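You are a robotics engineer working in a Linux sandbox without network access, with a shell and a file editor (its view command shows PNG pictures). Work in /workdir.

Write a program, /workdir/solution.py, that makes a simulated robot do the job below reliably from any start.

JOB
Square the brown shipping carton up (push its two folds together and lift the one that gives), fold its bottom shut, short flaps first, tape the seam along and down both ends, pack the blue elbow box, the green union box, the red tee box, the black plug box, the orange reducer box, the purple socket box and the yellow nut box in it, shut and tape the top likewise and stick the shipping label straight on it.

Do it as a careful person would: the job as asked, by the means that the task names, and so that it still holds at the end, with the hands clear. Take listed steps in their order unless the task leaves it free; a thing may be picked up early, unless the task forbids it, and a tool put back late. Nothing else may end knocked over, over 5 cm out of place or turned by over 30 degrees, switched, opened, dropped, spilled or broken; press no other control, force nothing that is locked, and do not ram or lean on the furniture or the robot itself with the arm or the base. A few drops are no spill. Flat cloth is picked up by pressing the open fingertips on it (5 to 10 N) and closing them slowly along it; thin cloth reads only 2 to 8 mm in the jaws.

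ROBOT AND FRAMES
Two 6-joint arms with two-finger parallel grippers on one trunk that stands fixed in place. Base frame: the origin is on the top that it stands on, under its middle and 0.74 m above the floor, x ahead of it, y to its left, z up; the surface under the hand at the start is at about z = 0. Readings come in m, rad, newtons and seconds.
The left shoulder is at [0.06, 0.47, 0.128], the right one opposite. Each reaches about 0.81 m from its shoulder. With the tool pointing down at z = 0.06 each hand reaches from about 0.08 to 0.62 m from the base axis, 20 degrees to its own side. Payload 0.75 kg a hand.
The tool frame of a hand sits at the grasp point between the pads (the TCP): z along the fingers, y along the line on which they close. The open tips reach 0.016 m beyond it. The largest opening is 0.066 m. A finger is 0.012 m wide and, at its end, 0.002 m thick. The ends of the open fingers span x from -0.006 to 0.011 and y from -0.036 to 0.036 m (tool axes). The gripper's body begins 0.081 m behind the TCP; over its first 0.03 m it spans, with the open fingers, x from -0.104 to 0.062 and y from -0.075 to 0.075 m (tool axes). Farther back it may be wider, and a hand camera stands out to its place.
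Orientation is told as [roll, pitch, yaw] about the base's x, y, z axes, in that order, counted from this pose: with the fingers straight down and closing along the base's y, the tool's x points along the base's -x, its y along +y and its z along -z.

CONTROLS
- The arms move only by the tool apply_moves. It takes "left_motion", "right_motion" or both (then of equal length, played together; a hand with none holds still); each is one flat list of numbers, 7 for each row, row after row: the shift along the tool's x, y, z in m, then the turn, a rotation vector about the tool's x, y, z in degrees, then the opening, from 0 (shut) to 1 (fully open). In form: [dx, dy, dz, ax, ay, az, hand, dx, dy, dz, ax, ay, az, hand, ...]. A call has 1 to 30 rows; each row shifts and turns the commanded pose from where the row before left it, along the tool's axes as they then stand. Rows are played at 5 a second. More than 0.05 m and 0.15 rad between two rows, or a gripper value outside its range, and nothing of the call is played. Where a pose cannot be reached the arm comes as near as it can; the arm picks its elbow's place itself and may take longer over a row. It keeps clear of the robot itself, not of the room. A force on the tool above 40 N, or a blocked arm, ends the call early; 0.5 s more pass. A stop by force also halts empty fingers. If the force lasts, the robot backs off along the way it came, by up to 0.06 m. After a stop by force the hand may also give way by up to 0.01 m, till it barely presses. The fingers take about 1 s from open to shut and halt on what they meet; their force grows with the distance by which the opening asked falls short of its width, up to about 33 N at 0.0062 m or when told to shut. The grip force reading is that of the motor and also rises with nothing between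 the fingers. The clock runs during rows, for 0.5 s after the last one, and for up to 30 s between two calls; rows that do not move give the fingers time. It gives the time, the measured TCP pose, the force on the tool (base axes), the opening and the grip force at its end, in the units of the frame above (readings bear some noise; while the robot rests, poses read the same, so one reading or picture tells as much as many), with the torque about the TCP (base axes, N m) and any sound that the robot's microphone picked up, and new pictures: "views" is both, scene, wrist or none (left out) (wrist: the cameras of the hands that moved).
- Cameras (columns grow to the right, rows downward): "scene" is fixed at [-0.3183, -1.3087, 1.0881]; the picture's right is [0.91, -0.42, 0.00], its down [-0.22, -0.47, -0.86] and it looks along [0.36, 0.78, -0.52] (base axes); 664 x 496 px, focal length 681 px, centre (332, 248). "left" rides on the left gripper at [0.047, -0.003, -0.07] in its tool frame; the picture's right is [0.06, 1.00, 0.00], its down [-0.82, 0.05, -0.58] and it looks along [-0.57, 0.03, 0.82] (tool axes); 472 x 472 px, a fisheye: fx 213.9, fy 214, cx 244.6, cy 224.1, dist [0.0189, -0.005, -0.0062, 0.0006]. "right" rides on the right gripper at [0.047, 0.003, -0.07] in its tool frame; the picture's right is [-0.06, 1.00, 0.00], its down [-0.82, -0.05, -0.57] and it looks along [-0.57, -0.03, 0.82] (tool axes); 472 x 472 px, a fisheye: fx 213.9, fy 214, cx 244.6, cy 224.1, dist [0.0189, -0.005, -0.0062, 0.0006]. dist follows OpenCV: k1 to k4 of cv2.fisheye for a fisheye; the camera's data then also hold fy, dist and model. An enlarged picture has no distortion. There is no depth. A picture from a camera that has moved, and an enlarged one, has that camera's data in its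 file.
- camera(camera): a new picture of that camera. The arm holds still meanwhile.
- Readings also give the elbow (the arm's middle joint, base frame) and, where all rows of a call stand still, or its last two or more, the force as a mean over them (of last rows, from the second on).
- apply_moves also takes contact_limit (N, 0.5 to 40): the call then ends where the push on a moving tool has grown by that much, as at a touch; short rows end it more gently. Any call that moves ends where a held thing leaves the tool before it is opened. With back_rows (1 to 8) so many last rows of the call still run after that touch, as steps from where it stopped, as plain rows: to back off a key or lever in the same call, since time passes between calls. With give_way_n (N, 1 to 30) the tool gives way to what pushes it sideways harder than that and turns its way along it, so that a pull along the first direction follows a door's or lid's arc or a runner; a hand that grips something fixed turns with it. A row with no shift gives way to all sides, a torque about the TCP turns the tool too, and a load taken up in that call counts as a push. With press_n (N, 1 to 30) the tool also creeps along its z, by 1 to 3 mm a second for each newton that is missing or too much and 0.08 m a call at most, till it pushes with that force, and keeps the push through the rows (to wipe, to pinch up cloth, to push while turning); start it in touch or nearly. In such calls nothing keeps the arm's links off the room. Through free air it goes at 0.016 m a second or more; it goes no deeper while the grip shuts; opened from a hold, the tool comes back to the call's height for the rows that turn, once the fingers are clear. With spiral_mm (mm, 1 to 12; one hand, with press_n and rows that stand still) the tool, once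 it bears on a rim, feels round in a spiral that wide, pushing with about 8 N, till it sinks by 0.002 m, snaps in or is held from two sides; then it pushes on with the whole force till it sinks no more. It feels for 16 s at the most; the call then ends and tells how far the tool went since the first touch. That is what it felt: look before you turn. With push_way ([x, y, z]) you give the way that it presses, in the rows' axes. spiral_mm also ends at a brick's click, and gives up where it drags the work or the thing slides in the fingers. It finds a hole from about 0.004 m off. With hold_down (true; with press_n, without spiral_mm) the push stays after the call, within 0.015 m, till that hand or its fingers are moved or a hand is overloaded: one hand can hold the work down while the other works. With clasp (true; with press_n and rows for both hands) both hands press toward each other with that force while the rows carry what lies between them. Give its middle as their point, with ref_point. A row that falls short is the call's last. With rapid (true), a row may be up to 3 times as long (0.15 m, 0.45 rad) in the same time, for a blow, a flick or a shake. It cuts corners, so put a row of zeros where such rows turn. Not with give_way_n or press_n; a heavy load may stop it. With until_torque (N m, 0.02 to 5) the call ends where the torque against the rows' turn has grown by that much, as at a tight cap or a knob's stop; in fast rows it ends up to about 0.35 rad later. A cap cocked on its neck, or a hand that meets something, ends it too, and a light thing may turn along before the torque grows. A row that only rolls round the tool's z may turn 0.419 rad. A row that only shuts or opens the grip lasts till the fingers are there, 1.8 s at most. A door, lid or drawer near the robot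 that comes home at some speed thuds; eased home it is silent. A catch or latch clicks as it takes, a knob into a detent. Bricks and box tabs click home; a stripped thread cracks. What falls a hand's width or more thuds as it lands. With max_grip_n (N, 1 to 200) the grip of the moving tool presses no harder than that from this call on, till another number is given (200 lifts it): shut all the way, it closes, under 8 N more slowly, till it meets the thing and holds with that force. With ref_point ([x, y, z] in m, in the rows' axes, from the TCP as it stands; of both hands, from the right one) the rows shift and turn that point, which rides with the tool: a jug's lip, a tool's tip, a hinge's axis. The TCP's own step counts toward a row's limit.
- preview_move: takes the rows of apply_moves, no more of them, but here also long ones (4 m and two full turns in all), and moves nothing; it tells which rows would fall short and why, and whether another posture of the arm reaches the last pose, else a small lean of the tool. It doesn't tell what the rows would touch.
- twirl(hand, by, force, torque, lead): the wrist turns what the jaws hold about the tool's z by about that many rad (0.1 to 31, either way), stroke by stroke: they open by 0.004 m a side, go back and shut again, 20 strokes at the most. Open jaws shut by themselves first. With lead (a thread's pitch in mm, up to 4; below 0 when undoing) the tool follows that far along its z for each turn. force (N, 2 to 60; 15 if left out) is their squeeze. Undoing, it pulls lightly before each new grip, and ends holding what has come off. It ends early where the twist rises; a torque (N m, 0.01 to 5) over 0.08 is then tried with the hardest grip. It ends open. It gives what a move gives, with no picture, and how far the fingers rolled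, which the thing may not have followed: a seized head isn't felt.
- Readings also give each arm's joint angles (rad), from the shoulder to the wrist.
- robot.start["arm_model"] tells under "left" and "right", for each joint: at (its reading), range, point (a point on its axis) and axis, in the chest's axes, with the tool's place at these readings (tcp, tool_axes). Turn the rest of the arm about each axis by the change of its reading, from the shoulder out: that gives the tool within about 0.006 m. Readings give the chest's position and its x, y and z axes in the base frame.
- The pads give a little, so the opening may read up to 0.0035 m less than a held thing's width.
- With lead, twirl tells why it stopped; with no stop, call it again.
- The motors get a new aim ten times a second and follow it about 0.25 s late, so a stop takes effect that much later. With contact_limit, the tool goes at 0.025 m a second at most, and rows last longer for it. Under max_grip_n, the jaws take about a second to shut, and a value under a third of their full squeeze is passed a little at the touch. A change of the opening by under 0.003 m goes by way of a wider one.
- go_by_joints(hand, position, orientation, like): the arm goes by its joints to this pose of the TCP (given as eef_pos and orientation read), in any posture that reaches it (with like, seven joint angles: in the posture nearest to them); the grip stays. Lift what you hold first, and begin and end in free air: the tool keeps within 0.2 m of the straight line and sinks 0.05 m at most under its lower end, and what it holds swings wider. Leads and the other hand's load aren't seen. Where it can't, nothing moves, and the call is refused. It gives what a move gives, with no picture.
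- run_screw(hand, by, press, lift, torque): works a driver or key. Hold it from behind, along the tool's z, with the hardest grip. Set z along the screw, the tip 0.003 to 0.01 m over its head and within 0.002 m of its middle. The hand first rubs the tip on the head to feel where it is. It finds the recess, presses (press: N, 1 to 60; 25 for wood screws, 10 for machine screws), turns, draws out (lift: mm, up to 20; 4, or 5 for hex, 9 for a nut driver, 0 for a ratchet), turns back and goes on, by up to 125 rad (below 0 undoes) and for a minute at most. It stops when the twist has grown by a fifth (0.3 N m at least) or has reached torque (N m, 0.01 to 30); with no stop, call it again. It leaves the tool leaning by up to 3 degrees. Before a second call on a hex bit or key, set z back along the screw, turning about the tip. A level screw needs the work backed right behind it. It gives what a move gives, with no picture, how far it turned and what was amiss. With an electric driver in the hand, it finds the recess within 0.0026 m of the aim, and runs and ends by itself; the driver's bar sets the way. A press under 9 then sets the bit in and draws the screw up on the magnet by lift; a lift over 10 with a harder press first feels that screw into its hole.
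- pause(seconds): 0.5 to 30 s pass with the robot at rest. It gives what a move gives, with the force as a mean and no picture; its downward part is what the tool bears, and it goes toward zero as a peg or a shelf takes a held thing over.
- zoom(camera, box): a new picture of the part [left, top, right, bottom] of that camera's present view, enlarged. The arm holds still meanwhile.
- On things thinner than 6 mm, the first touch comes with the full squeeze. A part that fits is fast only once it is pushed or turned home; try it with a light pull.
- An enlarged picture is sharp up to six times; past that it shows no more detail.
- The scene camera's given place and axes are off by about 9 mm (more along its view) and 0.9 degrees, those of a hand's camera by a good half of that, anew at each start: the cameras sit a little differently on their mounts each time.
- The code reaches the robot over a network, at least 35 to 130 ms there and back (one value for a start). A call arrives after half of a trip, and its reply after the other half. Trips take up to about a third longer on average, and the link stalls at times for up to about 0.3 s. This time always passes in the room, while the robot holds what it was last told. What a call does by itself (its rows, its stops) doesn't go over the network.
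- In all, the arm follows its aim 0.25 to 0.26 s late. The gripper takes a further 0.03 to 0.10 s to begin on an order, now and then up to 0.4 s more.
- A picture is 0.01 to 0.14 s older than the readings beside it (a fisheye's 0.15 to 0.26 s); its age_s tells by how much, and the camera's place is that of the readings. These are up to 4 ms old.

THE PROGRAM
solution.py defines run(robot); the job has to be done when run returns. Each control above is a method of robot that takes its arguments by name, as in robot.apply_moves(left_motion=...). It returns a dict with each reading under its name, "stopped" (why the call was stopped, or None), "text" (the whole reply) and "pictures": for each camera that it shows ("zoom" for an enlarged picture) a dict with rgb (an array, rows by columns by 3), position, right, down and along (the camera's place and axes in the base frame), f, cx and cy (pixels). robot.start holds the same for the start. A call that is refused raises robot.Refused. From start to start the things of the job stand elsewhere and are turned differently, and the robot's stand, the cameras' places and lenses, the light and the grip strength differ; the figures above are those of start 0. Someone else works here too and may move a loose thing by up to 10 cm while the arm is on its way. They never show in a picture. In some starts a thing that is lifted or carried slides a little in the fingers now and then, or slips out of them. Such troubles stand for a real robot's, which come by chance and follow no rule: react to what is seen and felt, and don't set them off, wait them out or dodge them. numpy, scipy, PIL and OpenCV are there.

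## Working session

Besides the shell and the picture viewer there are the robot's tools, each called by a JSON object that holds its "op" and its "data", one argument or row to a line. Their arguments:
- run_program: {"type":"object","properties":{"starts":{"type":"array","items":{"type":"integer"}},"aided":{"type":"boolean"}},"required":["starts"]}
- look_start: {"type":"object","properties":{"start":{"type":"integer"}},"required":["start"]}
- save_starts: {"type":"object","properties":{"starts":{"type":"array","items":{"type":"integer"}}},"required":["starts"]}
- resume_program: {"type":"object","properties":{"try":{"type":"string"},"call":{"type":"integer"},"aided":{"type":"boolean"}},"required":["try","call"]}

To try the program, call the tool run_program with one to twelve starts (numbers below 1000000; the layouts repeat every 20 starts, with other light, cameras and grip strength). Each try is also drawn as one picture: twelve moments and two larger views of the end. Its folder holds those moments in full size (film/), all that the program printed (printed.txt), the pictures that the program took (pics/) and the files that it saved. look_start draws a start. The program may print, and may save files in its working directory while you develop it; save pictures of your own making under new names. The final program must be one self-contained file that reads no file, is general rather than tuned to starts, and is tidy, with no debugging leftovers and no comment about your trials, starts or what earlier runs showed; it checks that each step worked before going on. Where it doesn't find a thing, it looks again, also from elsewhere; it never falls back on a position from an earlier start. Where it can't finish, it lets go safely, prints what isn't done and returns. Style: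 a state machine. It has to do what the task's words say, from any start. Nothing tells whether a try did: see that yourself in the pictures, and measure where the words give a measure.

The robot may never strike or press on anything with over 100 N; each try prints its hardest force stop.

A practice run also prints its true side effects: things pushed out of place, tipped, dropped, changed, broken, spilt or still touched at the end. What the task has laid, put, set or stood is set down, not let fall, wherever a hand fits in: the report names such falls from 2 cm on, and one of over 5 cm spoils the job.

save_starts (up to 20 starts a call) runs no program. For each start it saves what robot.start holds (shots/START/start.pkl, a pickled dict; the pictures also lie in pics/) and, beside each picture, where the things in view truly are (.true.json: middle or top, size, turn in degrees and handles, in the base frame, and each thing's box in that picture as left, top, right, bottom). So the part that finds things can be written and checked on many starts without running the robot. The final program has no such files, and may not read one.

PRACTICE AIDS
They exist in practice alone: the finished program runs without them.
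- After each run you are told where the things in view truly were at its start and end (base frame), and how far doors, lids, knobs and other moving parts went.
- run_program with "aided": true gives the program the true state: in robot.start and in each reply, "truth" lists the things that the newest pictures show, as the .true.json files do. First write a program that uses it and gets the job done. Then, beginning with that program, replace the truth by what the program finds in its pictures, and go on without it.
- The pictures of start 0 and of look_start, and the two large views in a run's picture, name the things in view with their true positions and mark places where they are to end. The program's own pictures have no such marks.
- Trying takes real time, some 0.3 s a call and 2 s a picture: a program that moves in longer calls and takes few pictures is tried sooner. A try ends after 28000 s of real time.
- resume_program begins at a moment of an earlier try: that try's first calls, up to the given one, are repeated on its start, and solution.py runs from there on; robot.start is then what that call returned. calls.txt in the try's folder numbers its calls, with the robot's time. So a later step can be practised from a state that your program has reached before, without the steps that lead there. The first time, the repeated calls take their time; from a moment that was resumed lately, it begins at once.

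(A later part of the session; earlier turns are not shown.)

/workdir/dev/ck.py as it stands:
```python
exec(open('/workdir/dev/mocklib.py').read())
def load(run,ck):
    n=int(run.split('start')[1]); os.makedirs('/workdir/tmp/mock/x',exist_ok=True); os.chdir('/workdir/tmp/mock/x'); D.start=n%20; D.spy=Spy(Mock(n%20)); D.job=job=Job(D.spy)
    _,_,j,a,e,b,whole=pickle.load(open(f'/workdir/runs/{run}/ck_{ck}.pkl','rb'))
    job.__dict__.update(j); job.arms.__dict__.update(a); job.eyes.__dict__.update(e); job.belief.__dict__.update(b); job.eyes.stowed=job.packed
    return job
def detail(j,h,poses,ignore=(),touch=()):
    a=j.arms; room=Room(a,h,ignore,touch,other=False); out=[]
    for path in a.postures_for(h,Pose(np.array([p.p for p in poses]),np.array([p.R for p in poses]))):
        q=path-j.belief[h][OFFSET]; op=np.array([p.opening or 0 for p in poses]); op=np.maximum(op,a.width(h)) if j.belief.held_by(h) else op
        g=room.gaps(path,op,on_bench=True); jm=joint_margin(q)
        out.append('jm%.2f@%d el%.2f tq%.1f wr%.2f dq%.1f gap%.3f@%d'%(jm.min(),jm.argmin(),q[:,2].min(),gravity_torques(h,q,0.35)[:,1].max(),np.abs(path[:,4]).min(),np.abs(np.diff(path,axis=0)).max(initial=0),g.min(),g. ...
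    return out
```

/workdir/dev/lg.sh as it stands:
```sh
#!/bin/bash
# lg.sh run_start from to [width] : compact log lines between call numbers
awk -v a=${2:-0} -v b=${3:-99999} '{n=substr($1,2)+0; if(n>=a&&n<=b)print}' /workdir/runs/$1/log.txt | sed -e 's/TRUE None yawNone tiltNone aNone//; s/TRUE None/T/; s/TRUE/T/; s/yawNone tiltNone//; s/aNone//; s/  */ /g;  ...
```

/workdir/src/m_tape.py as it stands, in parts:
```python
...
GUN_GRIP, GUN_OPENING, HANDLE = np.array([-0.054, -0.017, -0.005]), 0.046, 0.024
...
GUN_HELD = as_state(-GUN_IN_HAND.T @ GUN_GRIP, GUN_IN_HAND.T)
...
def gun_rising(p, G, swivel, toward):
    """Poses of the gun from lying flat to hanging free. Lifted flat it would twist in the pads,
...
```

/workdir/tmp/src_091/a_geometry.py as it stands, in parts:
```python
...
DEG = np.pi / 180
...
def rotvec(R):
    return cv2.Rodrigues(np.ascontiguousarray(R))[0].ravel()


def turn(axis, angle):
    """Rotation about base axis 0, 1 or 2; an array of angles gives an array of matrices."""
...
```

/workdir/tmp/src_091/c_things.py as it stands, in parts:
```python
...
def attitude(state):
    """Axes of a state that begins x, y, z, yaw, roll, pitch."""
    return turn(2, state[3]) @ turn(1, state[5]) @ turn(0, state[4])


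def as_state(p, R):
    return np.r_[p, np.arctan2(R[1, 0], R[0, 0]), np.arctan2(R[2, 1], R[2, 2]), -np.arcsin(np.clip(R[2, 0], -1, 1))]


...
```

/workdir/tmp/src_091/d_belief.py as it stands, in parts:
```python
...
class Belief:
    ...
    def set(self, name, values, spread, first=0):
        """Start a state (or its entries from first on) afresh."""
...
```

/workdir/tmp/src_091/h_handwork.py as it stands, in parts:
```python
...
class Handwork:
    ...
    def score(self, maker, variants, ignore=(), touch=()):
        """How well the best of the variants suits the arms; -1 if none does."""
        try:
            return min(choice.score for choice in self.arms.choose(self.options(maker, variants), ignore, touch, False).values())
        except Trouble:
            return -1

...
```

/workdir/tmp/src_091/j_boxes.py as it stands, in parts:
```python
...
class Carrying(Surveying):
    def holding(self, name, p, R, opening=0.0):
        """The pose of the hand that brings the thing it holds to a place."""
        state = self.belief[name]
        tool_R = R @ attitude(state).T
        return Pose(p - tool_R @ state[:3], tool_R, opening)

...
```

```bash
cd /workdir; cat tmp/strokes.py; python3 tmp/strokes.py 084 | cut -c1-260; echo; python3 tmp/strokes.py 091 | cut -c1-260
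```

```text
import glob,re,sys
for d in sorted(glob.glob('/workdir/runs/%s_*'%(sys.argv[1]))):
    rows=[];cur=None
    for l in open(d+'/log.txt'):
        m=re.search(r' (\w+) +roller\[([^\]]*)\] rot\[([^\]]*)\]',l)
        if 'heard' in l and cur is not None and 'snap' in l: cur['snap']='S@'+last
        if not m: continue
        st=m[1]; p=[int(x) for x in m[2].split()]; r=[int(x) for x in m[3].split()]; last=st
        if st=='hold': cur={}; rows.append(cur); cur['yaw']=re.search(r'yaw(-?\d+)',l)[1]
        if cur is not None: cur[st]=(p,r)
    for c in rows:
        print(d[-11:],c['yaw'],' '.join(f"{k[:3]}{c[k][0][1]:3d}/{c[k][1][0]:2d}/{c[k][1][2]:2d}" for k in ('lower','stick','climb','edge','along','over','tilt','meet','down') if k in c), c['down'][0][2] if 'down' in c else '',c.get('snap',''))
084_start20 -36 low  1/ 0/ 1 sti  2/ 0/ 0 cli  5/ 1/ 2 edg -4/ 4/-1 alo -2/ 3/-1 ove -3/ 2/ 0 til -1/-2/ 0 mee -2/-1/ 0 dow -3/-1/ 0 -39 S@off
084_start20 -50 low -1/ 0/ 2 sti  2/ 0/ 0 cli 11/ 3/ 2 edg  4/ 5/-1 alo -2/ 4/-1 ove -6/ 3/ 0 til -4/-1/ 1 mee -3/ 0/ 2 dow -4/ 1/ 3 -39 S@off
084_start22 -40 low  0/-1/ 2 sti  3/ 0/ 0 cli 11/ 2/ 2 edg -1/ 5/ 0 alo -1/ 4/ 0 ove -4/ 3/ 0 til -7/-2/ 1 mee -9/-2/ 1 dow-10/-2/ 1 -42 S@off
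084_start22 -45 low -1/ 0/ 2 sti  2/ 0/ 1 cli  8/ 2/ 3 edg  0/ 4/ 1 alo -5/ 4/ 1 ove-10/ 4/ 2 til-13/-2/ 2 mee-10/-1/ 3 dow-15/ 0/ 4 -43 S@off
084_start23 -54 low  2/ 0/ 3 sti  5/ 1/ 0 cli  8/ 2/ 2 edg -1/ 4/ 0 alo -4/ 3/ 0 ove -7/ 2/-1 til -1/ 0/ 1 mee -4/-1/ 1 dow -4/ 0/ 2 -39 S@off
084_start23 -63 low -2/ 1/ 2 sti  2/ 1/ 0 cli  6/ 3/ 2 edg -4/ 4/ 0 alo -6/ 4/ 0 ove -9/ 3/ 0 til -4/ 1/ 1  S@tilt
084_start30 -46 low  1/ 0/ 3 sti  3/ 1/ 0 cli 10/ 3/ 1 edg -2/ 5/-1 alo  2/ 5/-1 ove -2/ 3/ 0 til -2/-1/ 0 mee -2/-1/ 1 dow -3/-1/ 0 -42 S@off
084_start30 -49 low -4/ 0/ 2 sti -2/ 0/ 0 cli  7/ 2/ 2 edg -1/ 4/ 0 alo -4/ 4/ 0 ove -7/ 3/ 0 til -3/ 0/ 1 mee -5/ 0/ 1 dow -5/ 1/ 2 -35 S@off
084_start31 -37 low -1/ 0/ 2 sti  3/ 1/-1 cli  8/ 2/ 2 edg -3/ 5/-1 alo -1/ 4/ 0 ove -2/ 3/-1 til -1/-1/-1 mee -1/-1/ 0 dow -2/-1/ 3 -45 S@off
084_start31 -49 low  0/ 0/ 1 sti 24/ 5/-10 cli 21/ 6/ 1 edg 13/ 8/-1 alo 12/ 8/ 0 ove  8/ 6/ 0 til  5/ 1/ 1 mee  6/ 2/ 2 dow  5/ 2/ 5 -46 S@off
084_start31 -49 low -1/ 0/ 2 sti -4/-1/ 4 cli 19/ 5/ 3 edg 14/ 9/ 0 alo 14/ 8/-1 ove  8/ 6/ 1 til  7/ 1/ 1 mee  5/ 2/ 1 dow  5/ 2/ 5 -50 S@off
084_start32 -35 low  3/-1/ 2 sti  7/ 0/ 0 cli 13/ 1/ 2 edg  1/ 3/ 1 alo  4/ 4/-1 ove  2/ 2/ 1 til  4/ 0/ 2 mee  1/-1/ 2 dow  2/ 0/ 2 -31 S@off
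084_start32 -55 low  2/ 0/ 3 sti  6/ 1/-1 cli 22/ 6/ 1 edg 15/ 8/ 0 alo 12/ 8/-1 ove  6/ 6/ 0 til  7/ 3/ 3  S@tilt
084_start33 -47 low -1/ 0/ 2 sti  5/ 1/ 0 cli 12/ 3/ 1 edg  2/ 5/-1 alo  1/ 4/ 0 ove  1/ 3/ 0 til  9/ 1/ 1 mee  7/ 0/ 1 dow  6/ 1/ 2 -33 S@off
084_start33 -50 low  1/ 1/ 2 sti  7/ 2/ 0 cli 23/ 7/ 1 edg 12/ 8/ 0 alo 11/ 8/-1 ove  7/ 6/ 0 til 16/ 5/ 1 mee 13/ 4/ 2 dow 13/ 5/ 4 -33 S@off
084_start34 -42 low -2/-1/ 2 sti  1/-1/ 0 cli  6/ 1/ 2 edg -6/ 3/ 0 alo -5/ 2/ 0 ove -9/ 1/ 0 til -7/-3/ 1 mee -6/-2/ 0 dow -8/-2/ 0 -41 S@off
084_start34 -50 low -2/-1/ 3 sti  7/ 1/ 0 cli 15/ 3/ 2 edg  7/ 5/ 0 alo  4/ 5/-1 ove  1/ 3/ 1 til  1/ 0/ 3 mee  2/ 0/ 2 dow  0/ 1/ 3 -39 S@off
084_start35 -42 low -2/-1/ 3 sti  1/ 0/ 0 cli  6/ 1/ 2 edg -7/ 3/ 0 alo -2/ 3/ 0 ove -4/ 1/-1 til -1/-2/ 0 mee -2/-2/ 0 dow -3/-2/ 1 -40 S@off
084_start38 -43 low  4/ 0/ 2 sti  8/ 2/-1 cli 11/ 2/ 1 edg  0/ 5/-1 alo  1/ 4/-1 ove -1/ 3/-1 til -3/-2/ 1 mee -5/-1/ 0 dow -7/-2/ 5 -49 S@off
084_start38 -49 low 27/ 7/ 3 sti 28/ 8/-4  
084_start38 -49 low 29/ 8/ 3 sti 28/ 8/-4  
084_start38 -49 low 29/ 8/ 2 sti 27/ 8/-4  
084_start38 -49 low 27/ 8/ 2 sti 26/ 8/-4  
084_start39 -41 low  3/ 0/ 2 sti  2/ 0/ 1 cli  9/ 2/ 1 edg -4/ 4/ 1 alo -4/ 3/-1 ove-10/ 1/ 0 til-12/-4/ 1 mee-12/-3/ 0 dow-14/-3/ 0 -42 S@off
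084_start39 -56 low -2/ 0/ 3 sti  4/ 1/ 0 cli 23/ 7/ 1 edg 16/ 9/ 0 alo 15/10/-1 ove 27/13/ 1 til 25/ 9/ 4  S@aside

091_start40 -43 low  0/-1/ 2 sti  1/ 0/-1 cli  7/ 1/ 3 edg -3/ 0/ 0 alo -2/ 0/ 0 ove  1/-1/-1 til -3/-3/ 1 mee -5/-3/ 0 dow -5/-2/ 0 -41 S@off
091_start40 -41 low  0/ 0/ 2 sti  1/ 0/ 1 cli 11/ 3/ 1 edg -1/ 0/ 0 alo -5/ 0/ 0 ove -5/-1/-1 til-10/-3/ 0 mee-10/-3/ 0 dow-10/-2/ 0 -38 S@off
091_start42 -42 low  3/ 0/ 3 sti 11/ 2/ 0 cli 20/ 4/ 2 edg  3/ 0/ 0 alo  2/ 0/ 0 ove  3/-1/ 0 til  1/-3/ 1 mee  1/-2/ 0 dow  1/-1/ 2 -44 S@off
091_start42 -38 low  1/ 0/ 3 sti  3/ 0/ 0 cli 14/ 3/ 2 edg  2/ 1/ 0 alo  0/ 1/ 0 ove -2/-1/-1 til -6/-3/ 1 mee -9/-3/ 1 dow -8/-2/ 3 -42 S@off
091_start43 -41 low  5/ 0/ 3 sti 10/ 2/ 0 cli 18/ 4/ 1 edg  5/ 1/ 0 alo  5/ 0/-1 ove  4/-3/-3 til -1/-5/-2 mee  1/-4/-3 dow  1/-3/-1 -36 S@off
091_start43 -47 low  1/ 1/ 4 sti  7/ 2/ 1 cli 22/ 6/ 2 edg  5/ 1/ 0 alo -1/ 1/-1 ove -2/-1/ 1 til -4/-2/ 1 mee -7/-3/ 2 dow -5/-2/ 3 -37 S@off
091_start44 -37 low  1/ 0/ 2 sti  2/ 0/ 0 cli 12/ 3/ 1 edg  5/ 1/ 0 alo -7/-2/ 0 ove -5/-5/-3 til -8/-6/-1 mee -8/-5/-1 dow -8/-2/-1 -8 S@tear
091_start44 -36 low -2/-1/ 2 sti  3/ 1/ 0 cli 13/ 3/ 2 edg -5/ 0/ 0 alo -3/ 0/ 0 ove -7/-4/-2 til -7/-4/ 0 mee-11/-5/ 0 dow -8/-3/ 0 -35 S@off
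091_start45 -33 low  2/ 0/ 2 sti  2/ 0/ 0 cli 13/ 3/ 2 edg  2/ 2/-1 alo  6/ 1/ 0 ove  3/-2/-1 til  0/-4/ 1 mee  1/-4/ 0 dow -1/-3/ 1 -35 S@off
091_start45 -48 low  3/ 0/ 3 sti  9/ 2/ 0 cli 19/ 5/ 2 edg  5/ 1/ 0 alo  0/ 1/ 0 ove -2/-1/-1 til -8/-3/ 1 mee -9/-3/ 0 dow -8/-2/ 3 -40 S@off
091_start45 -48 low  3/ 1/ 3 sti 10/ 2/ 0 cli 19/ 5/ 3 edg  5/ 1/ 0 alo  1/ 1/-1 ove -2/-1/ 0 til -8/-3/ 0 mee -9/-3/ 1 dow -7/-2/ 3 -40 S@off
091_start45 -48 low  1/ 0/ 2 sti  9/ 2/ 0 cli 22/ 6/ 1 edg  6/ 1/-1 alo  2/ 1/ 0 ove -1/-1/-1 til -5/-3/ 0 mee -5/-3/ 1 dow -6/-2/ 3 -39 S@off
091_start46 -34 low  5/ 0/ 1 sti  5/ 0/ 0 cli 10/ 1/ 2 edg 10/ 2/ 0 alo  2/-2/-1 ove -3/-6/-2 til -2/-7/-1 mee -3/-7/-2 dow -2/-6/ 1 -37 S@off
091_start48 -37 low  1/ 0/ 2 sti  5/ 1/-1 cli 10/ 2/ 2 edg  0/ 0/ 0 alo  2/ 0/-1 ove  3/-1/-1 til  1/-2/ 0 mee  0/-2/-2 dow  4/-1/ 1 -39 S@off
091_start49 -39 low -1/-1/ 2 sti  4/ 0/-1 cli 12/ 2/ 1 edg -1/ 1/ 0 alo  4/ 1/-1 ove  1/-2/-2 til -1/-3/-1 mee -2/-4/-1 dow -2/-3/ 1 -36 S@off
091_start49 -53 low  2/ 0/ 2 sti  4/ 0/ 1 cli 22/ 5/ 2 edg  6/ 1/ 0 alo -5/ 1/ 0 ove -8/-1/-1 til  4/ 2/ 2 mee  4/ 1/ 3 dow  0/ 2/ 3 -46 S@off
091_start49 -53 low  0/ 0/ 1 sti  3/ 0/ 0 cli 19/ 5/ 2 edg  2/ 1/-1 alo-11/ 0/ 0 ove -2/-1/-1 til -8/-3/ 1 mee -7/-3/ 1 dow -6/-1/ 2 -37 S@off
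091_start58 -42 low  5/ 0/ 2 sti 10/ 1/ 0 cli 19/ 4/ 2 edg  7/ 2/ 0 alo  3/ 1/ 0 ove  0/-1/-2 til -2/-2/ 0 mee -3/-2/ 0 dow -2/-1/ 1 -36 S@off
091_start58 -40 low  5/ 0/ 3 sti  7/ 1/ 0 cli 15/ 3/ 2 edg  4/ 1/ 0 alo  0/ 1/ 0 ove -2/-1/ 0 til -6/-3/ 1 mee -6/-2/ 0 dow -6/-1/ 2 -36 S@off
091_start59 -48 low  3/ 1/ 3 sti  4/ 1/ 0 cli 12/ 3/ 2 edg  2/ 1/ 0 alo  3/ 1/ 0 ove  3/-1/-1 til -1/-3/ 0 mee -3/-3/ 0 dow -6/-3/ 0 -37 S@off
091_start59 -49 low  0/ 0/ 2 sti  6/ 1/ 1 cli 26/ 7/ 2 edg  1/ 0/ 0 alo  2/ 0/ 0 ove  2/-1/-1 til -2/-3/ 1 mee -1/-3/ 1 dow -1/-2/ 3 -42 S@off
```

```bash
cd /workdir; for r in 091_start45 091_start49 091_start40 091_start42 091_start43 091_start58 091_start59; do echo "== $r"; grep -E " (lower|touch|stick|climb|edge|along|over|tilt|meet|down|off) +roller|  cover|grasp" runs/$r/log.txt | sed -E 's/ TRUE.*tilt/ tilt/; s/ a[0-9]+ .*//' | awk '{$2="";print}' | tr '\n' '|' | sed 's/|#[0-9]* *lower/\n&/g' | tail -n +2 | sed -E 's/#[0-9]+ +//g; s/roller//g; s/ +/ /g' | cut -c1-420 | tail -n +2; done
```

```text
== 091_start45
|lower [135 3 -49] rot[ 0 -13 3] r[ 1 1 -7] w22 tilt93|touch [126 4 -48] rot[ 0 -15 1] r[ 6 -2 -6] w22 tilt93|stick [127 9 -44] rot[ 2 -15 0] r[ 7 -5 -4] w22 tilt92|climb [108 19 21] rot[ 5 -5 2] r[ 1 0 -2] w21 tilt92|edge [67 5 12] rot[1 2 0] r[ 1 -2 10] w21 tilt92|along [-96 0 12] rot[1 3 0] r[ 2 -3 11] w21 tilt91|over [-126 -2 6] rot[ -1 -18 -1] r[ 3 -2 6] w21 tilt88 aNone bT90 fB88 fT90 lT90 rT90|tilt [-161 -8 -8
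|lower [136 3 -48] rot[ 1 -14 3] r[-1 1 -6] w22 tilt92|touch [126 4 -47] rot[ 0 -15 1] r[ 5 -2 -6] w22 tilt92|stick [127 10 -45] rot[ 2 -15 0] r[ 7 -5 -5] w22 tilt92|climb [108 19 21] rot[ 5 -5 3] r[-1 1 -3] w22 tilt92|edge [67 5 12] rot[1 2 0] r[ 1 -2 9] w22 tilt91|along [-96 1 12] rot[ 1 3 -1] r[ 2 -3 10] w22 tilt92|over [-125 -2 5] rot[ -1 -18 0] r[ 3 -1 5] w22 tilt88 aNone bT90 fB88 fT90 lT90 rT90|tilt [-161 -8 -
|lower [138 1 -46] rot[ 0 -14 2] r[ 0 -1 -6] w22 tilt92|touch [128 2 -44] rot[ 0 -16 1] r[ 5 -4 -6] w22 tilt92|stick [126 9 -43] rot[ 2 -14 0] r[ 8 -7 -6] w22 tilt92|climb [110 22 24] rot[ 6 -5 1] r[ 1 1 -2] w22 tilt92|edge [68 6 12] rot[ 1 2 -1] r[ 2 -4 10] w22 tilt91|along [-96 2 11] rot[1 2 0] r[ 2 -2 10] w22 tilt91|over [-126 -1 4] rot[ -1 -18 -1] r[ 3 -1 5] w22 tilt89 aNone bT90 fB88 fT90 lT90 rT90|tilt [-159 -5
== 091_start49
|lower [140 2 -46] rot[ 0 -14 2] r[ 2 0 -4] w22 tilt91|touch [127 4 -44] rot[ 0 -16 1] r[ 5 -2 -2] w22 tilt91|stick [127 4 -45] rot[ 0 -15 1] r[ 7 -4 -5] w22 tilt91|climb [113 22 19] rot[ 5 -6 2] r[ 3 1 -3] w22 tilt91|edge [69 6 11] rot[1 1 0] r[ 3 -1 9] w22 tilt90|along [-94 -5 10] rot[1 2 0] r[ 3 -1 10] w22 tilt91 aNone bT90 fB89 fT90 lT90 rT90|over [-126 -8 4] rot[ -1 -18 -1] r[4 0 6] w22 tilt89 aNone bT90 fB89 fT
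|lower [140 0 -46] rot[ 0 -14 1] r[ 0 -1 -4] w22 tilt91|touch [127 1 -44] rot[ 0 -15 0] r[ 4 -2 -2] w22 tilt91|stick [126 3 -44] rot[ 0 -14 0] r[ 7 -5 -5] w22 tilt91|climb [115 19 19] rot[ 5 -6 2] r[ 1 0 -3] w22 tilt90|edge [67 2 11] rot[ 1 2 -1] r[ 1 -3 8] w22 tilt90|along [-94 -11 10] rot[0 2 0] r[ 1 -2 9] w22 tilt90|over [-120 -2 5] rot[ -1 -18 -1] r[ 2 -2 4] w22 tilt90|tilt [-155 -8 -3] rot[ -3 -34 1] r[ 0 0 -5] 
== 091_start40
|lower [139 0 -48] rot[ 0 -13 2] r[ 0 0 -7] w22 tilt90|touch [128 0 -46] rot[ 0 -15 1] r[ 4 -2 -6] w22 tilt90|stick [128 1 -44] rot[ 0 -13 1] r[ 8 -5 -6] w22 tilt90|climb [116 11 22] rot[ 3 -5 1] r[ 0 0 -2] w22 tilt90|edge [73 -1 12] rot[0 1 0] r[ 1 -4 9] w22 tilt90|along [-88 -5 11] rot[0 2 0] r[ 3 -2 9] w22 tilt90|over [-120 -5 5] rot[ -1 -18 -1] r[ 3 -2 5] w22 tilt90 aNone bT90 fB90 fT90 lT90 rT90|tilt [-154 -10 -
== 091_start42
|lower [140 1 -46] rot[ 0 -13 3] r[-1 -1 -6] w22 tilt90|touch [128 1 -48] rot[ 0 -15 2] r[ 3 -3 -8] w22 tilt90|stick [126 3 -43] rot[ 0 -13 0] r[ 5 -6 -5] w22 tilt90|climb [114 14 17] rot[ 3 -4 2] r[ 1 0 -6] w22 tilt90|edge [73 2 11] rot[1 2 0] r[-1 -8 10] w22 tilt90|along [-88 0 11] rot[1 2 0] r[ 2 -5 11] w22 tilt90|over [-122 -2 5] rot[ -1 -18 -1] r[ 1 -3 8] w22 tilt90 aNone bT90 fB90 fT90 lT90 rT90|tilt [-158 -6 -
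== 091_start43
|lower [136 1 -38] rot[ 1 -14 4] r[-2 1 -3] w22 tilt92|touch [127 2 -37] rot[ 1 -16 2] r[ 3 -2 -4] w22 tilt92|stick [126 7 -35] rot[ 2 -15 1] r[ 5 -4 -3] w22 tilt92|climb [115 22 24] rot[ 6 -6 2] r[ 0 1 -3] w22 tilt92|edge [71 5 12] rot[1 1 0] r[ 0 -2 8] w22 tilt92|along [-86 -1 9] rot[ 1 1 -1] r[ 1 -3 7] w22 tilt92|over [-123 -2 3] rot[ -1 -18 1] r[1 0 2] w22 tilt88 aNone bT90 fB88 fT90 lT90 rT90|tilt [-156 -4 -4] r
== 091_start58
|lower [137 5 -46] rot[ 0 -13 3] r[ 0 1 -5] w22 tilt90|touch [126 3 -47] rot[ 0 -14 1] r[ 4 -2 -7] w22 tilt90|stick [126 7 -45] rot[ 1 -13 0] r[ 6 -4 -7] w22 tilt90|climb [114 15 22] rot[ 3 -5 2] r[ 0 1 -2] w22 tilt90|edge [71 4 12] rot[1 2 0] r[ 1 -4 9] w22 tilt90|along [-90 0 11] rot[1 2 0] r[ 1 -2 9] w22 tilt90|over [-121 -2 4] rot[ -1 -18 0] r[ 2 -1 4] w22 tilt90 aNone bT90 fB90 fT90 lT90 rT90|tilt [-154 -6 -4] r
== 091_start59
|lower [139 0 -45] rot[ 0 -13 2] r[-1 0 -5] w22 tilt87|touch [127 3 -44] rot[ 0 -14 2] r[ 5 -3 -5] w22 tilt87|stick [128 6 -41] rot[ 1 -13 1] r[ 7 -5 -4] w22 tilt87|climb [113 26 22] rot[ 7 -5 2] r[ 1 1 -3] w22 tilt87|edge [69 1 12] rot[0 2 0] r[ 2 -2 10] w22 tilt87|along [-90 2 12] rot[0 3 0] r[ 2 -3 10] w22 tilt87|over [-122 2 6] rot[ -1 -17 -1] r[ 1 -2 8] w22 tilt87 aNone bT90 fB88 fT89 lT90 rT90|tilt [-156 -2 -8]
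```

```bash
cd /workdir; cat tmp/cv.py; grep -n "  cover" runs/091_start4[59]/log.txt runs/091_start4[0234]/log.txt runs/091_start5*/log.txt | cut -c1-100;  grep -n "  cover" runs/084_*/log.txt | cut -c1-100
```

```text
exec(open('/workdir/dev/head.py').read())
ims=[]
for a in sys.argv[1:]:
    run,n=a.split(':'); e,views,t,k=replay(run,int(n)); e.sealed=True; e.study(views); b=e.belief
    class T(Taping):
        def __init__(s): s.belief=b
    j=T(); print(a,j.tape_cover(views),carton_text(b)); S=j.site('left')
    for v,end in zip(views,(-1,1,1)):
        im=crop(v,S.top(end*END,0,-0.02),0.09,400,a+v.camera)
        ims.append(im)
sheet(ims,3)
runs/091_start45/log.txt:304:#338 t624    cover [1. 1. 1.]
runs/091_start45/log.txt:582:#661 t1197    cover [0.95 0.57 1.  ]
runs/091_start45/log.txt:641:#717 t1314    cover [0.95 0.57 1.  ]
runs/091_start45/log.txt:702:#775 t1429    cover [0.95 0.57 1.  ]
runs/091_start49/log.txt:247:#275 t554    cover [1. 1. 1.]
runs/091_start49/log.txt:491:#554 t1041    cover [0.95 0.57 1.  ]
runs/091_start49/log.txt:556:#612 t1160    cover [1. 1. 1.]
runs/091_start40/log.txt:283:#315 t606    cover [1. 1. 1.]
runs/091_start40/log.txt:520:#587 t1086    cover [1. 1. 1.]
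runs/091_start42/log.txt:290:#328 t654    cover [1. 1. 1.]
runs/091_start42/log.txt:562:#638 t1223    cover [1. 1. 1.]
runs/091_start43/log.txt:246:#278 t577    cover [1. 1. 1.]
runs/091_start43/log.txt:592:#671 t1302    cover [1. 1. 1.]
runs/091_start44/log.txt:182:#204 t438    cover [1.   1.   0.43]
runs/091_start44/log.txt:243:#262 t554    cover [1. 1. 1.]
runs/091_start58/log.txt:280:#309 t607    cover [1. 1. 1.]
runs/091_start58/log.txt:514:#585 t1117    cover [1. 1. 1.]
runs/091_start59/log.txt:233:#260 t513    cover [1. 1. 1.]
runs/091_start59/log.txt:497:#556 t1040    cover [1. 1. 1.]
runs/084_start20/log.txt:297:#337 t635    cover [1. 1. 1.]
runs/084_start20/log.txt:517:#586 t1092    cover [1. 1. 1.]
runs/084_start22/log.txt:262:#299 t554    cover [1. 1. 1.]
runs/084_start22/log.txt:502:#578 t1060    cover [1. 1. 1.]
runs/084_start23/log.txt:310:#345 t649    cover [1. 1. 1.]
runs/084_start30/log.txt:228:#258 t508    cover [1. 1. 1.]
runs/084_start30/log.txt:451:#517 t959    cover [1. 1. 1.]
runs/084_start31/log.txt:242:#276 t547    cover [1. 1. 1.]
runs/084_start32/log.txt:226:#255 t514    cover [1. 1. 1.]
runs/084_start33/log.txt:233:#263 t507    cover [1. 1. 1.]
runs/084_start33/log.txt:478:#549 t997    cover [1. 1. 1.]
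runs/084_start34/log.txt:273:#313 t630    cover [1. 1. 1.]
runs/084_start34/log.txt:493:#569 t1108    cover [1. 1. 1.]
runs/084_start35/log.txt:196:#213 t454    cover [1. 1. 1.]
runs/084_start38/log.txt:266:#301 t556    cover [1. 1. 1.]
runs/084_start39/log.txt:221:#248 t516    cover [1. 1. 1.]
```

```bash
cd /workdir; dev/lg.sh 091_start40 518 552 200; echo; dev/lg.sh 091_start41 320 334 200; echo; dev/lg.sh 091_start42 238 250 200
```

```text
#518 t959 look lrs 0.2s car 299/318 
#518 t959 carton [331 -5 53] [-41 0 0] sk89 up[53 86 52 85] | T [324 -7 52] yaw-41.0 tilt90 a90 bT52 fT52 lT87 rT87
#518 t959 ===== fold cpu 90 pics 194 real 1287
#518 t959 ===== take_gun cpu 90 pics 194 real 1288
#518 t959 go r 0.96 q[0.3 -0.9 2.4 -0. 1.1 0.1]
#522 t964 look rs 0.1s car 113/113 
#522 t964 carton [330 -4 53] [-40 0 0] sk90 up[53 86 52 86] | T yaw-41.0 tilt90 a90 bT52 fB90 fT52 lT87 rT87
#522 t964 go r 0.83 [-18, 0, -90] q[0. 0.1 1.9 -2.9 -1.5 0.5]
#526 t972 look rs 0.1s car 90/93 fee 69/104 
#526 t972 carton [330 -4 53] [-40 0 0] sk90 up[52 86 52 86] | T yaw-41.0 tilt90 a90 bT52 fT52 lT87 rT87
#527 t974 apply_moves STOP stopped in row 8 (right hand): the force on the tool passed its limit at 46 N ();  stopped in row 8 (right hand): the force on the tool passed its limit at 46 N (); 
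#527 t974 TROUBLE follow:1331 < run:1700 < script_run:3574 < pick_gun:2708 < do_take_gun:3263 :: a move was stopped: stopped in row 8 (right hand): the force on the tool passed its limit at 46 N (); 
#527 t974 ===== recover cpu 90 pics 198 real 1305
#529 t977 down r[0 0 5] w63 T yaw-41.0 tilt90 a90 bT52 fT52 lT87 rT87
#529 t977 ===== take_gun cpu 90 pics 198 real 1308
#529 t977 go l 0.97 q[-1.1 -0.2 1.8 0. 1. -0. ] r 0.93 q[1.1 -0.2 1.8 -0. 1. 0. ]
#536 t985 look lrs 0.2s car 310/323 
#536 t985 carton [330 -5 53] [-41 0 0] sk90 up[52 87 53 86] | T [324 -7 52] yaw-41.0 tilt90 a90 bT52 fT52 lT87 rT87
#536 t985 go r 0.98 q[0.3 -0.9 2.4 -0. 1.1 0. ]
#539 t988 look rs 0.1s car 99/103 
#539 t988 carton [331 -5 53] [-40 0 0] sk90 up[52 87 53 86] | T yaw-41.0 tilt90 a90 bT52 fT52 lB90 lT87
#539 t988 go r 0.47 [-18, 0, -90] q[0. 0.1 1.9 -2.9 -1.5 0.5]
#543 t996 look rs 0.1s car 85/87 fee 70/103 
#543 t996 carton [330 -5 53] [-40 0 0] sk90 up[52 87 53 86] | T yaw-41.0 tilt90 a90 bT52 fT52 lT87
#544 t999 down r[2 1 5] w45 T yaw-41.0 tilt90 a90 bT52 fT52 lT87
#545 t1000 straighten r[-2 0 0] w34 T yaw-41.0 tilt90 a90 bT52 fT52 lT87
#547 t1008 lift r[-2 -1 -2] w22 T yaw-41.0 tilt90 a90 bT52 fT52 lT87
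#547 t1008 grasp 30.9
#547 t1008 ===== tape cpu 91 pics 205 real 1346
#547 t1008 go l 0.91 [0, -12, -50, 45] q[-1.1 0.3 1.3 0.1 1. -0.2] r 0.95 [14] q[0.6 0.1 1.9 -0.4 -0.9 0.4]
#551 t1013 look rls 0.3s car 224/238 gun 113/149[9,3,1] fee 39/60 
#551 t1013 carton [330 -4 53] [-40 0 0] sk90 up[52 87 52 86] | T [324 -7 52] yaw-41.0 tilt90 a90 bT52 fT52 lT87 rT87
#552 t1017 hold roller[169 5 63] rot[0 0 2] l[0 -2 11] w41 T [324 -7 52] yaw-41.0 tilt90 a90 bT90 fT90 lT90 rT90

#322 t622 look rs 0.2s car 158/171 fee 38/56 red 7/11 yel 17/20[13,5,0] 
#322 t622 carton [296 -68 127] [-39 0 0] sk88 up[52 90 53 88] | T [292 -68 127] yaw-38.0 tilt90 a88 bB53 fB53 lB89 rB89
#323 t624 down r[0 0 1] w46 T [292 -68 127] yaw-38.0 tilt90 a88 bB53 fB53 lB89 rB89
#325 t632 lift r[-2 -1 0] w23 T [292 -68 127] yaw-38.0 tilt90 a88 bB53 fB53 lB89 rB89
#325 t632 grasp 22.0
#325 t632 ===== tape cpu 58 pics 119 real 826
#325 t632 go l 0.96 [0, 0, -50, 45] q[-1.2 0.6 0.5 0.3 1.5 -0.5] r 0.45 [14] q[0.4 -0.1 1.9 -0.6 -0.8 0.7]
#332 t648 found gun [61 -16 19] [-0. 181. -21.]
#332 t648 look rls 1.8s car 223/240 gun 123/146[,1,-2,2] fee 22/32 red 6/10 pur 4/12 yel 16/20[13,5,0] 
#332 t648 carton [296 -68 126] [-39 0 0] sk88 up[52 89 53 88] | T [292 -68 127] yaw-38.0 tilt90 a88 bB53 fB53 lB89 rB89
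#332 t648 TROUBLE choose:1254 < prepare:1840 < tape:2810 < do_tape:3269 :: the right arm has no way to do this
#332 t648 ===== recover cpu 61 pics 122 real 848
#333 t652 r[-1 5 -3] w22 T [292 -68 127] yaw-38.0 tilt90 a88 bB53 fB53 lB89 rB89
#333 t652 ===== return_gun cpu 61 pics 122 real 850
#333 t652 TROUBLE choose:1254 < prepare:1840 < put_gun_back:2744 < do_return_gun:3276 :: the right arm has no way to do this
#333 t652 ===== recover cpu 61 pics 122 real 851
#334 t654 r[2 3 -4] w22 T [292 -68 127] yaw-38.0 tilt90 a88 bB53 fB53 lB89 rB89
#334 t654 ===== return_gun cpu 61 pics 122 real 852
#334 t654 TROUBLE choose:1254 < prepare:1840 < put_gun_back:2744 < do_return_gun:3276 :: the right arm has no way to do this
#334 t654 ===== recover cpu 61 pics 122 real 852

#239 t461 look rs 0.3s car 67/82 
#239 t461 carton [308 -10 126] [-36 0 0] sk88 up[53 89 53 86] | T [302 -7 127] yaw-35.0 tilt90 a88 bB53 fB53 lB89 rB89
#240 t464 down r[1 -2 2] w47 T [302 -7 127] yaw-35.0 tilt90 a88 bB53 fB53 lB89 rB89
#242 t470 lift r[-1 -2 2] w23 T [302 -7 127] yaw-35.0 tilt90 a88 bB53 fB53 lB89 rB89
#242 t470 grasp 26.3
#242 t470 ===== tape cpu 37 pics 88 real 622
#242 t470 go l 0.96 [0, 0, -50, 45] q[-1.2 0.3 1. 0.3 1.3 -0.6] r 0.94 [14] q[0.6 0. 1.7 -0.5 -0.8 0.6]
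#249 t487 look rls 0.4s car 274/316 gun 121/158[,6,-5,1] 
#249 t487 carton [308 -9 126] [-36 0 0] sk88 up[53 88 52 85] | T [302 -7 127] yaw-35.0 tilt90 a88 bB53 fB53 lB89 rB89
#249 t487 TROUBLE choose:1254 < prepare:1840 < tape:2810 < do_tape:3269 :: the right arm has no way to do this
#249 t487 ===== recover cpu 38 pics 91 real 646
#250 t489 r[0 3 -4] w22 T [302 -7 127] yaw-35.0 tilt90 a88 bB53 fB53 lB89 rB89
#250 t489 ===== return_gun cpu 38 pics 91 real 648
#250 t489 go r 0.87 [0, 0, -90] q[-0.5 0.2 2.2 0.6 1.7 2.1]
```

```bash
cd /workdir; cat > tmp/g3.py <<'E'
exec(open('/workdir/dev/ck.py').read())
SCHED={0:[0]*9,1:[0,0,0.25,0.6,1,1,1,1,1],2:[1]*9,3:[0.5]*9}
def ret(j,hand,turned,swivel,toward,righted):
    p, G = j.gun_home[0], turn(2, turned * DEG) @ j.gun_home[1]
    pivot=rotvec(attitude(GUN_HELD) @ attitude(j.belief['gun']).T)[1]
    hover,*down=[(lambda q:q._replace(R=q.R@turn(1,-sh*pivot)))(j.holding('gun',*pose)) for sh,pose in zip(SCHED[righted],gun_rising(p,G,swivel,toward)[::-1])]
    opened = down[-1]._replace(opening=GUN_OPENING)
    return {"hover": [hover], "down": down, "open": [opened] * 2, "leave": [opened._replace(p=opened.p - 0.1 * opened.R[:, 2])]}
OLD=((0, -90), (0, 90), (-60, -30), (-80, 0), (65, 20)); NEW=((-30,-60),(30,55),(15,-90),(-15,-90),(20,90),(-20,90),(30,-90),(-40,90))
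seen=set()
for f in sorted(glob.glob('/workdir/runs/0[89][14]_start*/ck_*_return_gun.pkl'))[::-1]:
    run,ck=f.split('/')[-2],f.split('/')[-1][3:-4]; n=int(run.split('start')[1])%20
    if n in seen: continue
    j=load(run,ck); b=j.belief
    if 'gun' not in b.holder: continue
    seen.add(n); out=[]
    for piv in (8,20,32,45):
        R=turn(1,0*DEG)@attitude(np.r_[GUN_HELD[:5],(25-piv)*DEG]); b['gun'][:]=as_state(-R@[-0.066,-0.017,-0.003],R); row=[]
        for pairs,r in ((OLD,0),(NEW,0),(OLD,1),(OLD,2),(OLD,3),(NEW,2)):
            ways=[(abs(t)/40+abs(s)/400,t,s,w,r) for t in (0,8,-8,16,-16) for s,w in pairs]
            s=j.score(lambda h,*v:ret(j,h,*v),{'right':ways},touch=['gun']); row.append(' -- ' if s==-1 else '%4.1f'%s)
        out.append(''.join(row))
    print(n,' | '.join(out),flush=True)
E
time python3 tmp/g3.py
```

```text
19  0.4-0.3 0.0-0.1 0.2-0.1 |  0.6 0.5 0.3 0.2 0.4-0.1 |  0.7 0.7 0.5 0.3 0.5-0.1 |  0.7 0.7 0.5 0.3 0.7-0.1
18  0.4-0.3 0.4 0.4 0.4-0.1 |  0.7 0.3 0.7 0.5 0.5-0.1 |  0.8 0.7 0.7 0.5 0.6-0.1 |  0.9 0.3 0.6 0.5 0.7-0.1
9  0.4 0.1 0.4 0.1 0.3 0.0 |  0.4 0.4 0.3 0.2 0.5 0.0 |  0.5 0.4 0.3 0.2 0.5 0.0 | -0.1 0.0 0.3 0.3 0.5 0.0
8  0.4-0.2 0.4 0.4 0.4 0.1 |  0.6-0.3 0.4 0.4 0.4 0.1 |  0.7 0.5 0.5 0.4 0.6 0.1 |  0.9 0.7 0.5 0.4 0.6 0.1
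6 -0.1 0.3 0.1 0.1-0.0 0.0 |  -- -0.2 0.0 0.1-0.2 0.0 |  --  --  --  0.1 --  0.0 |  --  --  --  0.1 --  0.0
5  0.5 0.3 0.5 0.5 0.5 0.1 |  0.5 0.5 0.5 0.5 0.5 0.1 |  0.5 0.5 0.5 0.3 0.5-0.3 |  0.0-0.0 0.5 0.3 0.6-0.3
4  0.4 0.1 0.3 0.2 0.3-0.1 |  0.5 0.4 0.3 0.2 0.5-0.1 |  0.6 0.5 0.3 0.2 0.5-0.1 |  0.1 0.1 0.3 0.2 0.5-0.1
3  0.2-0.1 0.1-0.1-0.0 --  |  0.5 0.2 0.1-0.1 0.2 --  |  0.6 0.5 0.1-0.0 0.5-0.1 |  0.7 0.7 0.3 0.2 0.5-0.1
2  0.7 0.7 0.6 0.6 0.7 0.5 |  0.9 0.9 0.6 0.6 0.7 0.3 |  0.7 0.6 0.6 0.4 0.7 0.1 |  0.5 0.5 0.6 0.4 0.8 0.4
1  0.1 0.1-0.0 0.0 0.1-0.0 |  0.5 0.4-0.0 0.0 0.2-0.0 | -0.4-0.5-0.0 0.0 0.3-0.2 |  --  -- -0.0 0.0 0.4-0.2
0 -0.2-0.3 0.1 0.1 0.2 0.1 | -0.2-0.3 0.1 0.1-0.0 0.1 |  -- -0.2 0.1 0.1 --  0.1 |  --  0.3 --  0.1-0.2 0.1
15  0.6 0.2 0.4 0.3 0.4 0.3 |  0.8 0.6 0.5 0.4 0.6 0.4 |  0.9 0.9 0.7 0.5 0.7 0.4 |  0.9 0.9 0.7 0.5 0.8 0.4
14  0.1 0.0-0.0-0.0 0.0-0.1 |  0.3 0.3-0.0-0.0 0.1-0.2 | -0.3 -- -0.0-0.1 0.2-0.2 |  --  -- -0.0-0.1 0.2-0.2
13  0.4-0.0-0.2-0.2 0.1-0.3 |  0.8 0.5 0.1 0.1 0.4-0.2 |  0.9 0.5 0.6 0.5 0.7-0.2 |  0.9 0.2 0.9 0.7 0.9-0.2
12  0.4 0.4 0.2 0.2 0.3 0.2 |  0.3 0.3 0.2 0.1 0.4-0.2 |  --  --  0.2 0.0 0.5-0.2 |  --  --  0.2 0.0-0.1-0.2
11  0.6 0.2 0.2 0.2 0.3-0.1 |  0.7 0.5 0.3 0.2 0.7-0.1 |  0.7 0.7 0.6 0.4 0.7-0.1 |  0.9 0.9 0.6 0.4 0.7-0.1
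10  0.5 0.1 0.3 0.2 0.4-0.0 |  0.4 0.3-0.0 0.2 0.5-0.0 |  0.5 0.5-0.1 0.2 0.3-0.0 | -0.0-0.1-0.0 0.2 0.5-0.0
real	0m15.084s
user	0m14.377s
sys	0m0.160s
```

```bash
cd /workdir; grep -nE " (raise|brace|over|farther|back|away|leave|lift|push) |pause|TROUBLE|=====" runs/091_start51/log.txt | sed -n 1,75p | cut -c1-170 | grep -vE "make_room" | tail -50; for r in 091_start40 091_start45 091_start58 084_start31; do echo $r; awk '/===== square/{f=1} /===== stand_up/{f=0} f' runs/$r/log.txt | grep -E " (raise|brace|over|farther|back|away|leave) " | cut -c1-130; done
```

```text
1:#0 t0 ===== survey cpu 0 pics 0 real 0
49:#55 t121    lift  l[-2 -1  0] w41 TRUE None yaw-84.0 tilt0 a2 
55:#61 t128    leave  l[-1  1 -1] w55 TRUE None yaw-84.0 tilt0 a2 
68:#74 t141    lift  l[ 0  0 -2] w42 TRUE None yawNone tiltNone a2 
74:#80 t152    leave  l[-1  0 -1] w54 TRUE None yawNone tiltNone a2 
83:#91 t166    leave  l[1 1 1] w30 r[1 1 0] w30 TRUE [310  31   6] yawNone tiltNone a2 
92:#102 t180    lift  l[-1  1  1] w41 TRUE [310  31   6] yaw-99.0 tilt0 a2 
98:#108 t187    leave  l[ 0 -1  1] w54 TRUE [310  31   6] yaw-99.0 tilt0 a2 
106:#118 t199    leave  l[1 2 2] w30 r[2 1 0] w30 TRUE [274  38   6] yawNone tiltNone a2 
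111:#123 t203 ===== square cpu 21 pics 50 real 285
118:#132 t218    push  r[ 0 -6 -5] w0 TRUE [277  50   6] yaw-100.0 tilt0 a2 
119:#133 t220    lift  r[-1 -4 -5] w0 TRUE [278  54  27] yaw-100.0 tilt0 a18 
122:#136 t226    raise  r[3 1 9] w0 TRUE [288  98  74] yaw-100.0 tilt0 a70 
123:#137 t227    brace  r[ 3  1 10] w0 TRUE [289 111  78] yaw-100.0 tilt1 a80 
124:#138 t232    over  l[ 1  2 -1] w0 TRUE [282  74 160] yaw-100.0 tilt49 a131 
125:#139 t233    farther  l[ 4  7 -6] w0 TRUE [281  66 165] yaw-100.0 tilt54 a135 
126:#141 t240    back  l[1 6 0] w0 TRUE [289 113  79] yaw-100.0 tilt1 a82 
127:#142 t241    away  r[-1  2 -2] w0 TRUE [284  96  74] yaw-100.0 tilt0 a68 
128:#143 t243    brace  r[ 0  3 11] w0 TRUE [287 112  78] yaw-100.0 tilt0 a81 
129:#144 t248    over  l[0 2 0] w0 TRUE [281  74 159] yaw-100.0 tilt48 a131 
130:#145 t250    farther  l[ 4  7 -1] w0 TRUE [282  66 166] yaw-101.0 tilt55 a135 
131:#147 t286    back  l[2 5 0] w0 TRUE [290 112  78] yaw-100.0 tilt0 a82 
132:#148 t287    away  r[ 1  1 -2] w0 TRUE [286  94  74] yaw-100.0 tilt0 a69 
135:#152 t291    brace  r[ 1  1 10] w0 TRUE [289 110  78] yaw-100.0 tilt0 a82 
136:#153 t296    over  l[1 2 0] w0 TRUE [282  74 158] yaw-100.0 tilt48 a131 
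137:#154 t298    farther  l[ 5  7 -1] w0 TRUE [282  65 166] yaw-101.0 tilt55 a135 
138:#156 t304    back  l[1 6 0] w0 TRUE [290 112  78] yaw-100.0 tilt0 a81 
139:#157 t306    away  r[1 0 0] w0 TRUE [287  97  74] yaw-100.0 tilt0 a70 
140:#158 t308    leave  l[-1  2  0] w0 r[1 0 0] w0 TRUE [287  98  74] yaw-100.0 tilt0 a70 
144:#163 t315 TROUBLE square:2394 < do_square:3243 :: the carton did not stay square
145:#163 t315 ===== recover cpu 29 pics 61 real 437
147:#164 t320 ===== square cpu 29 pics 61 real 440
151:#168 t322 TROUBLE choose:1254 < prepare:1840 < square:2370 < do_square:3243 :: the right arm has no way to do this
152:#168 t322 ===== recover cpu 30 pics 64 real 446
154:#169 t324 ===== square cpu 30 pics 64 real 447
158:#173 t325 TROUBLE choose:1254 < prepare:1840 < square:2370 < do_square:3243 :: the right arm has no way to do this
159:#173 t325 ===== recover cpu 30 pics 67 real 454
161:#174 t328 ===== square cpu 30 pics 67 real 456
165:#178 t329 TROUBLE choose:1254 < prepare:1840 < square:2370 < do_square:3243 :: the right arm has no way to do this
166:#178 t329 ===== recover cpu 31 pics 70 real 463
168:#179 t331 ===== square cpu 31 pics 70 real 464
172:#183 t332 TROUBLE choose:1254 < prepare:1840 < square:2370 < do_square:3243 :: the right arm has no way to do this
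173:#183 t332 ===== recover cpu 32 pics 73 real 471
175:#184 t335 ===== give_up cpu 32 pics 73 real 475
091_start40
#163 t278    raise  r[10 -6  8] w0 TRUE [306 182  74] yaw-70.0 tilt0 a68 
#164 t279    brace  r[ 9 -4 10] w0 TRUE [301 194  78] yaw-70.0 tilt0 a78 
#165 t284    over  l[-1  1  1] w0 TRUE [311 160 159] yaw-71.0 tilt49 a128 
#166 t286    farther  l[-2  2  1] w0 TRUE [314 151 166] yaw-71.0 tilt56 a135 
#168 t292    back  l[-2  3  1] w0 TRUE [297 197  78] yaw-71.0 tilt0 a80 
#169 t294    away  r[0 0 0] w0 TRUE [300 184  74] yaw-71.0 tilt0 a70 
#170 t295    brace  r[ 0 -2 -3] w0 TRUE [296 196  78] yaw-71.0 tilt0 a80 
#171 t300    over  l[-2  1  2] w0 TRUE [311 161 160] yaw-73.0 tilt48 a130 
#172 t302    farther  l[-2  2  1] w0 TRUE [315 151 167] yaw-72.0 tilt56 a135 
#174 t338    back  l[-2  2  2] w0 TRUE [298 200  78] yaw-71.0 tilt0 a86 
#175 t340    away  r[-1 -1  0] w0 TRUE [298 200  78] yaw-71.0 tilt0 a86 
#179 t344    leave  l[-2  1  1] w0 r[ 1 -2  2] w0 TRUE [298 200  78] yaw-71.0 tilt0 a86 
091_start45
#170 t269    raise  r[12 -6 12] w0 TRUE [318 217  76] yaw-77.0 tilt1 a71 
#171 t270    brace  r[10 -4 13] w0 TRUE [314 230  80] yaw-77.0 tilt1 a82 
#172 t275    over  l[-1  2 -1] w0 TRUE [320 196 158] yaw-78.0 tilt48 a130 
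#173 t276    farther  l[ 1  6 -3] w0 TRUE [323 188 165] yaw-78.0 tilt54 a135 
#175 t283    back  l[1 2 0] w0 TRUE [312 232  78] yaw-78.0 tilt0 a82 
#176 t284    away  r[ 2 -1  2] w0 TRUE [314 226  77] yaw-78.0 tilt0 a77 
#177 t286    brace  r[ 1 -1  0] w0 TRUE [312 234  78] yaw-78.0 tilt0 a83 
#178 t291    over  l[ 1  2 -1] w0 TRUE [320 198 158] yaw-79.0 tilt48 a132 
#179 t292    farther  l[ 3  5 -1] w0 TRUE [327 186 166] yaw-78.0 tilt55 a135 
#181 t328    back  l[0 1 1] w0 TRUE [314 230  79] yaw-79.0 tilt0 a88 
#182 t330    away  r[2 0 1] w0 TRUE [314 230  79] yaw-79.0 tilt0 a88 
#186 t334    leave  l[ 0  0 -1] w0 r[ 1 -1  4] w0 TRUE [314 230  78] yaw-79.0 tilt0 a88 
091_start58
#157 t262    raise  r[11 -5 10] w0 TRUE [292 230  76] yaw-77.0 tilt1 a71 
#158 t264    brace  r[ 9 -4 11] w0 TRUE [288 244  79] yaw-77.0 tilt1 a82 
#159 t268    over  l[-1  2  0] w0 TRUE [294 209 158] yaw-77.0 tilt48 a130 
#160 t270    farther  l[ 1  6 -2] w0 TRUE [296 200 165] yaw-78.0 tilt54 a135 
#162 t277    back  l[0 2 1] w0 TRUE [285 246  78] yaw-78.0 tilt0 a83 
#163 t278    away  r[ 1 -1  0] w0 TRUE [288 236  76] yaw-78.0 tilt0 a74 
#164 t280    brace  r[ 0 -3 -2] w0 TRUE [286 246  78] yaw-78.0 tilt0 a82 
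#165 t285    over  l[-1  1  0] w0 TRUE [294 210 159] yaw-79.0 tilt48 a131 
#166 t287    farther  l[ 1  4 -1] w0 TRUE [298 199 166] yaw-78.0 tilt55 a135 
#168 t323    back  l[0 0 1] w0 TRUE [286 242  79] yaw-78.0 tilt0 a87 
#169 t325    away  r[ 1 -1  0] w0 TRUE [286 242  79] yaw-78.0 tilt0 a87 
#173 t330    leave  l[-2  0  0] w0 r[ 2 -2  1] w0 TRUE [286 242  78] yaw-78.0 tilt0 a87 
084_start31
#120 t196    raise  r[ 3 -2 10] w0 TRUE [316 114  74] yaw-100.0 tilt0 a70 
#121 t197    brace  r[ 3 -1 10] w0 TRUE [318 126  78] yaw-100.0 tilt0 a80 
#122 t202    over  l[ 1  4 -3] w0 TRUE [312  90 158] yaw-100.0 tilt48 a129 
#123 t204    farther  l[ 5  7 -4] w0 TRUE [312  81 166] yaw-100.0 tilt55 a135 
#125 t210    back  l[2 7 0] w0 TRUE [318 128  80] yaw-100.0 tilt1 a81 
#126 t212    away  r[0 0 0] w0 TRUE [316 114  74] yaw-100.0 tilt0 a70 
#127 t214    brace  r[0 0 9] w0 TRUE [318 128  78] yaw-100.0 tilt0 a81 
#128 t218    over  l[ 1  3 -1] w0 TRUE [312  90 158] yaw-100.0 tilt48 a131 
#129 t220    farther  l[ 5  8 -3] w0 TRUE [312  82 165] yaw-101.0 tilt54 a135 
#131 t256    back  l[2 6 0] w0 TRUE [320 129  78] yaw-99.0 tilt0 a81 
#132 t258    away  r[ 0 -2  0] w0 TRUE [318 116  76] yaw-99.0 tilt0 a72 
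#136 t260    brace  r[-1 -2  2] w0 TRUE [318 126  78] yaw-99.0 tilt0 a80 
#137 t265    over  l[ 0  4 -1] w0 TRUE [312  89 158] yaw-100.0 tilt47 a129 
#138 t267    farther  l[ 2  6 -2] w0 TRUE [311  80 165] yaw-100.0 tilt54 a135 
#140 t274    back  l[-1  3  0] w0 TRUE [318 126  78] yaw-99.0 tilt0 a85 
#141 t275    away  r[ 0 -1  0] w0 TRUE [318 126  78] yaw-99.0 tilt0 a85 
#142 t277    leave  l[ 0  3 -2] w0 r[ 1 -2  2] w0 TRUE [318 126  78] yaw-99.0 tilt0 a85 
```

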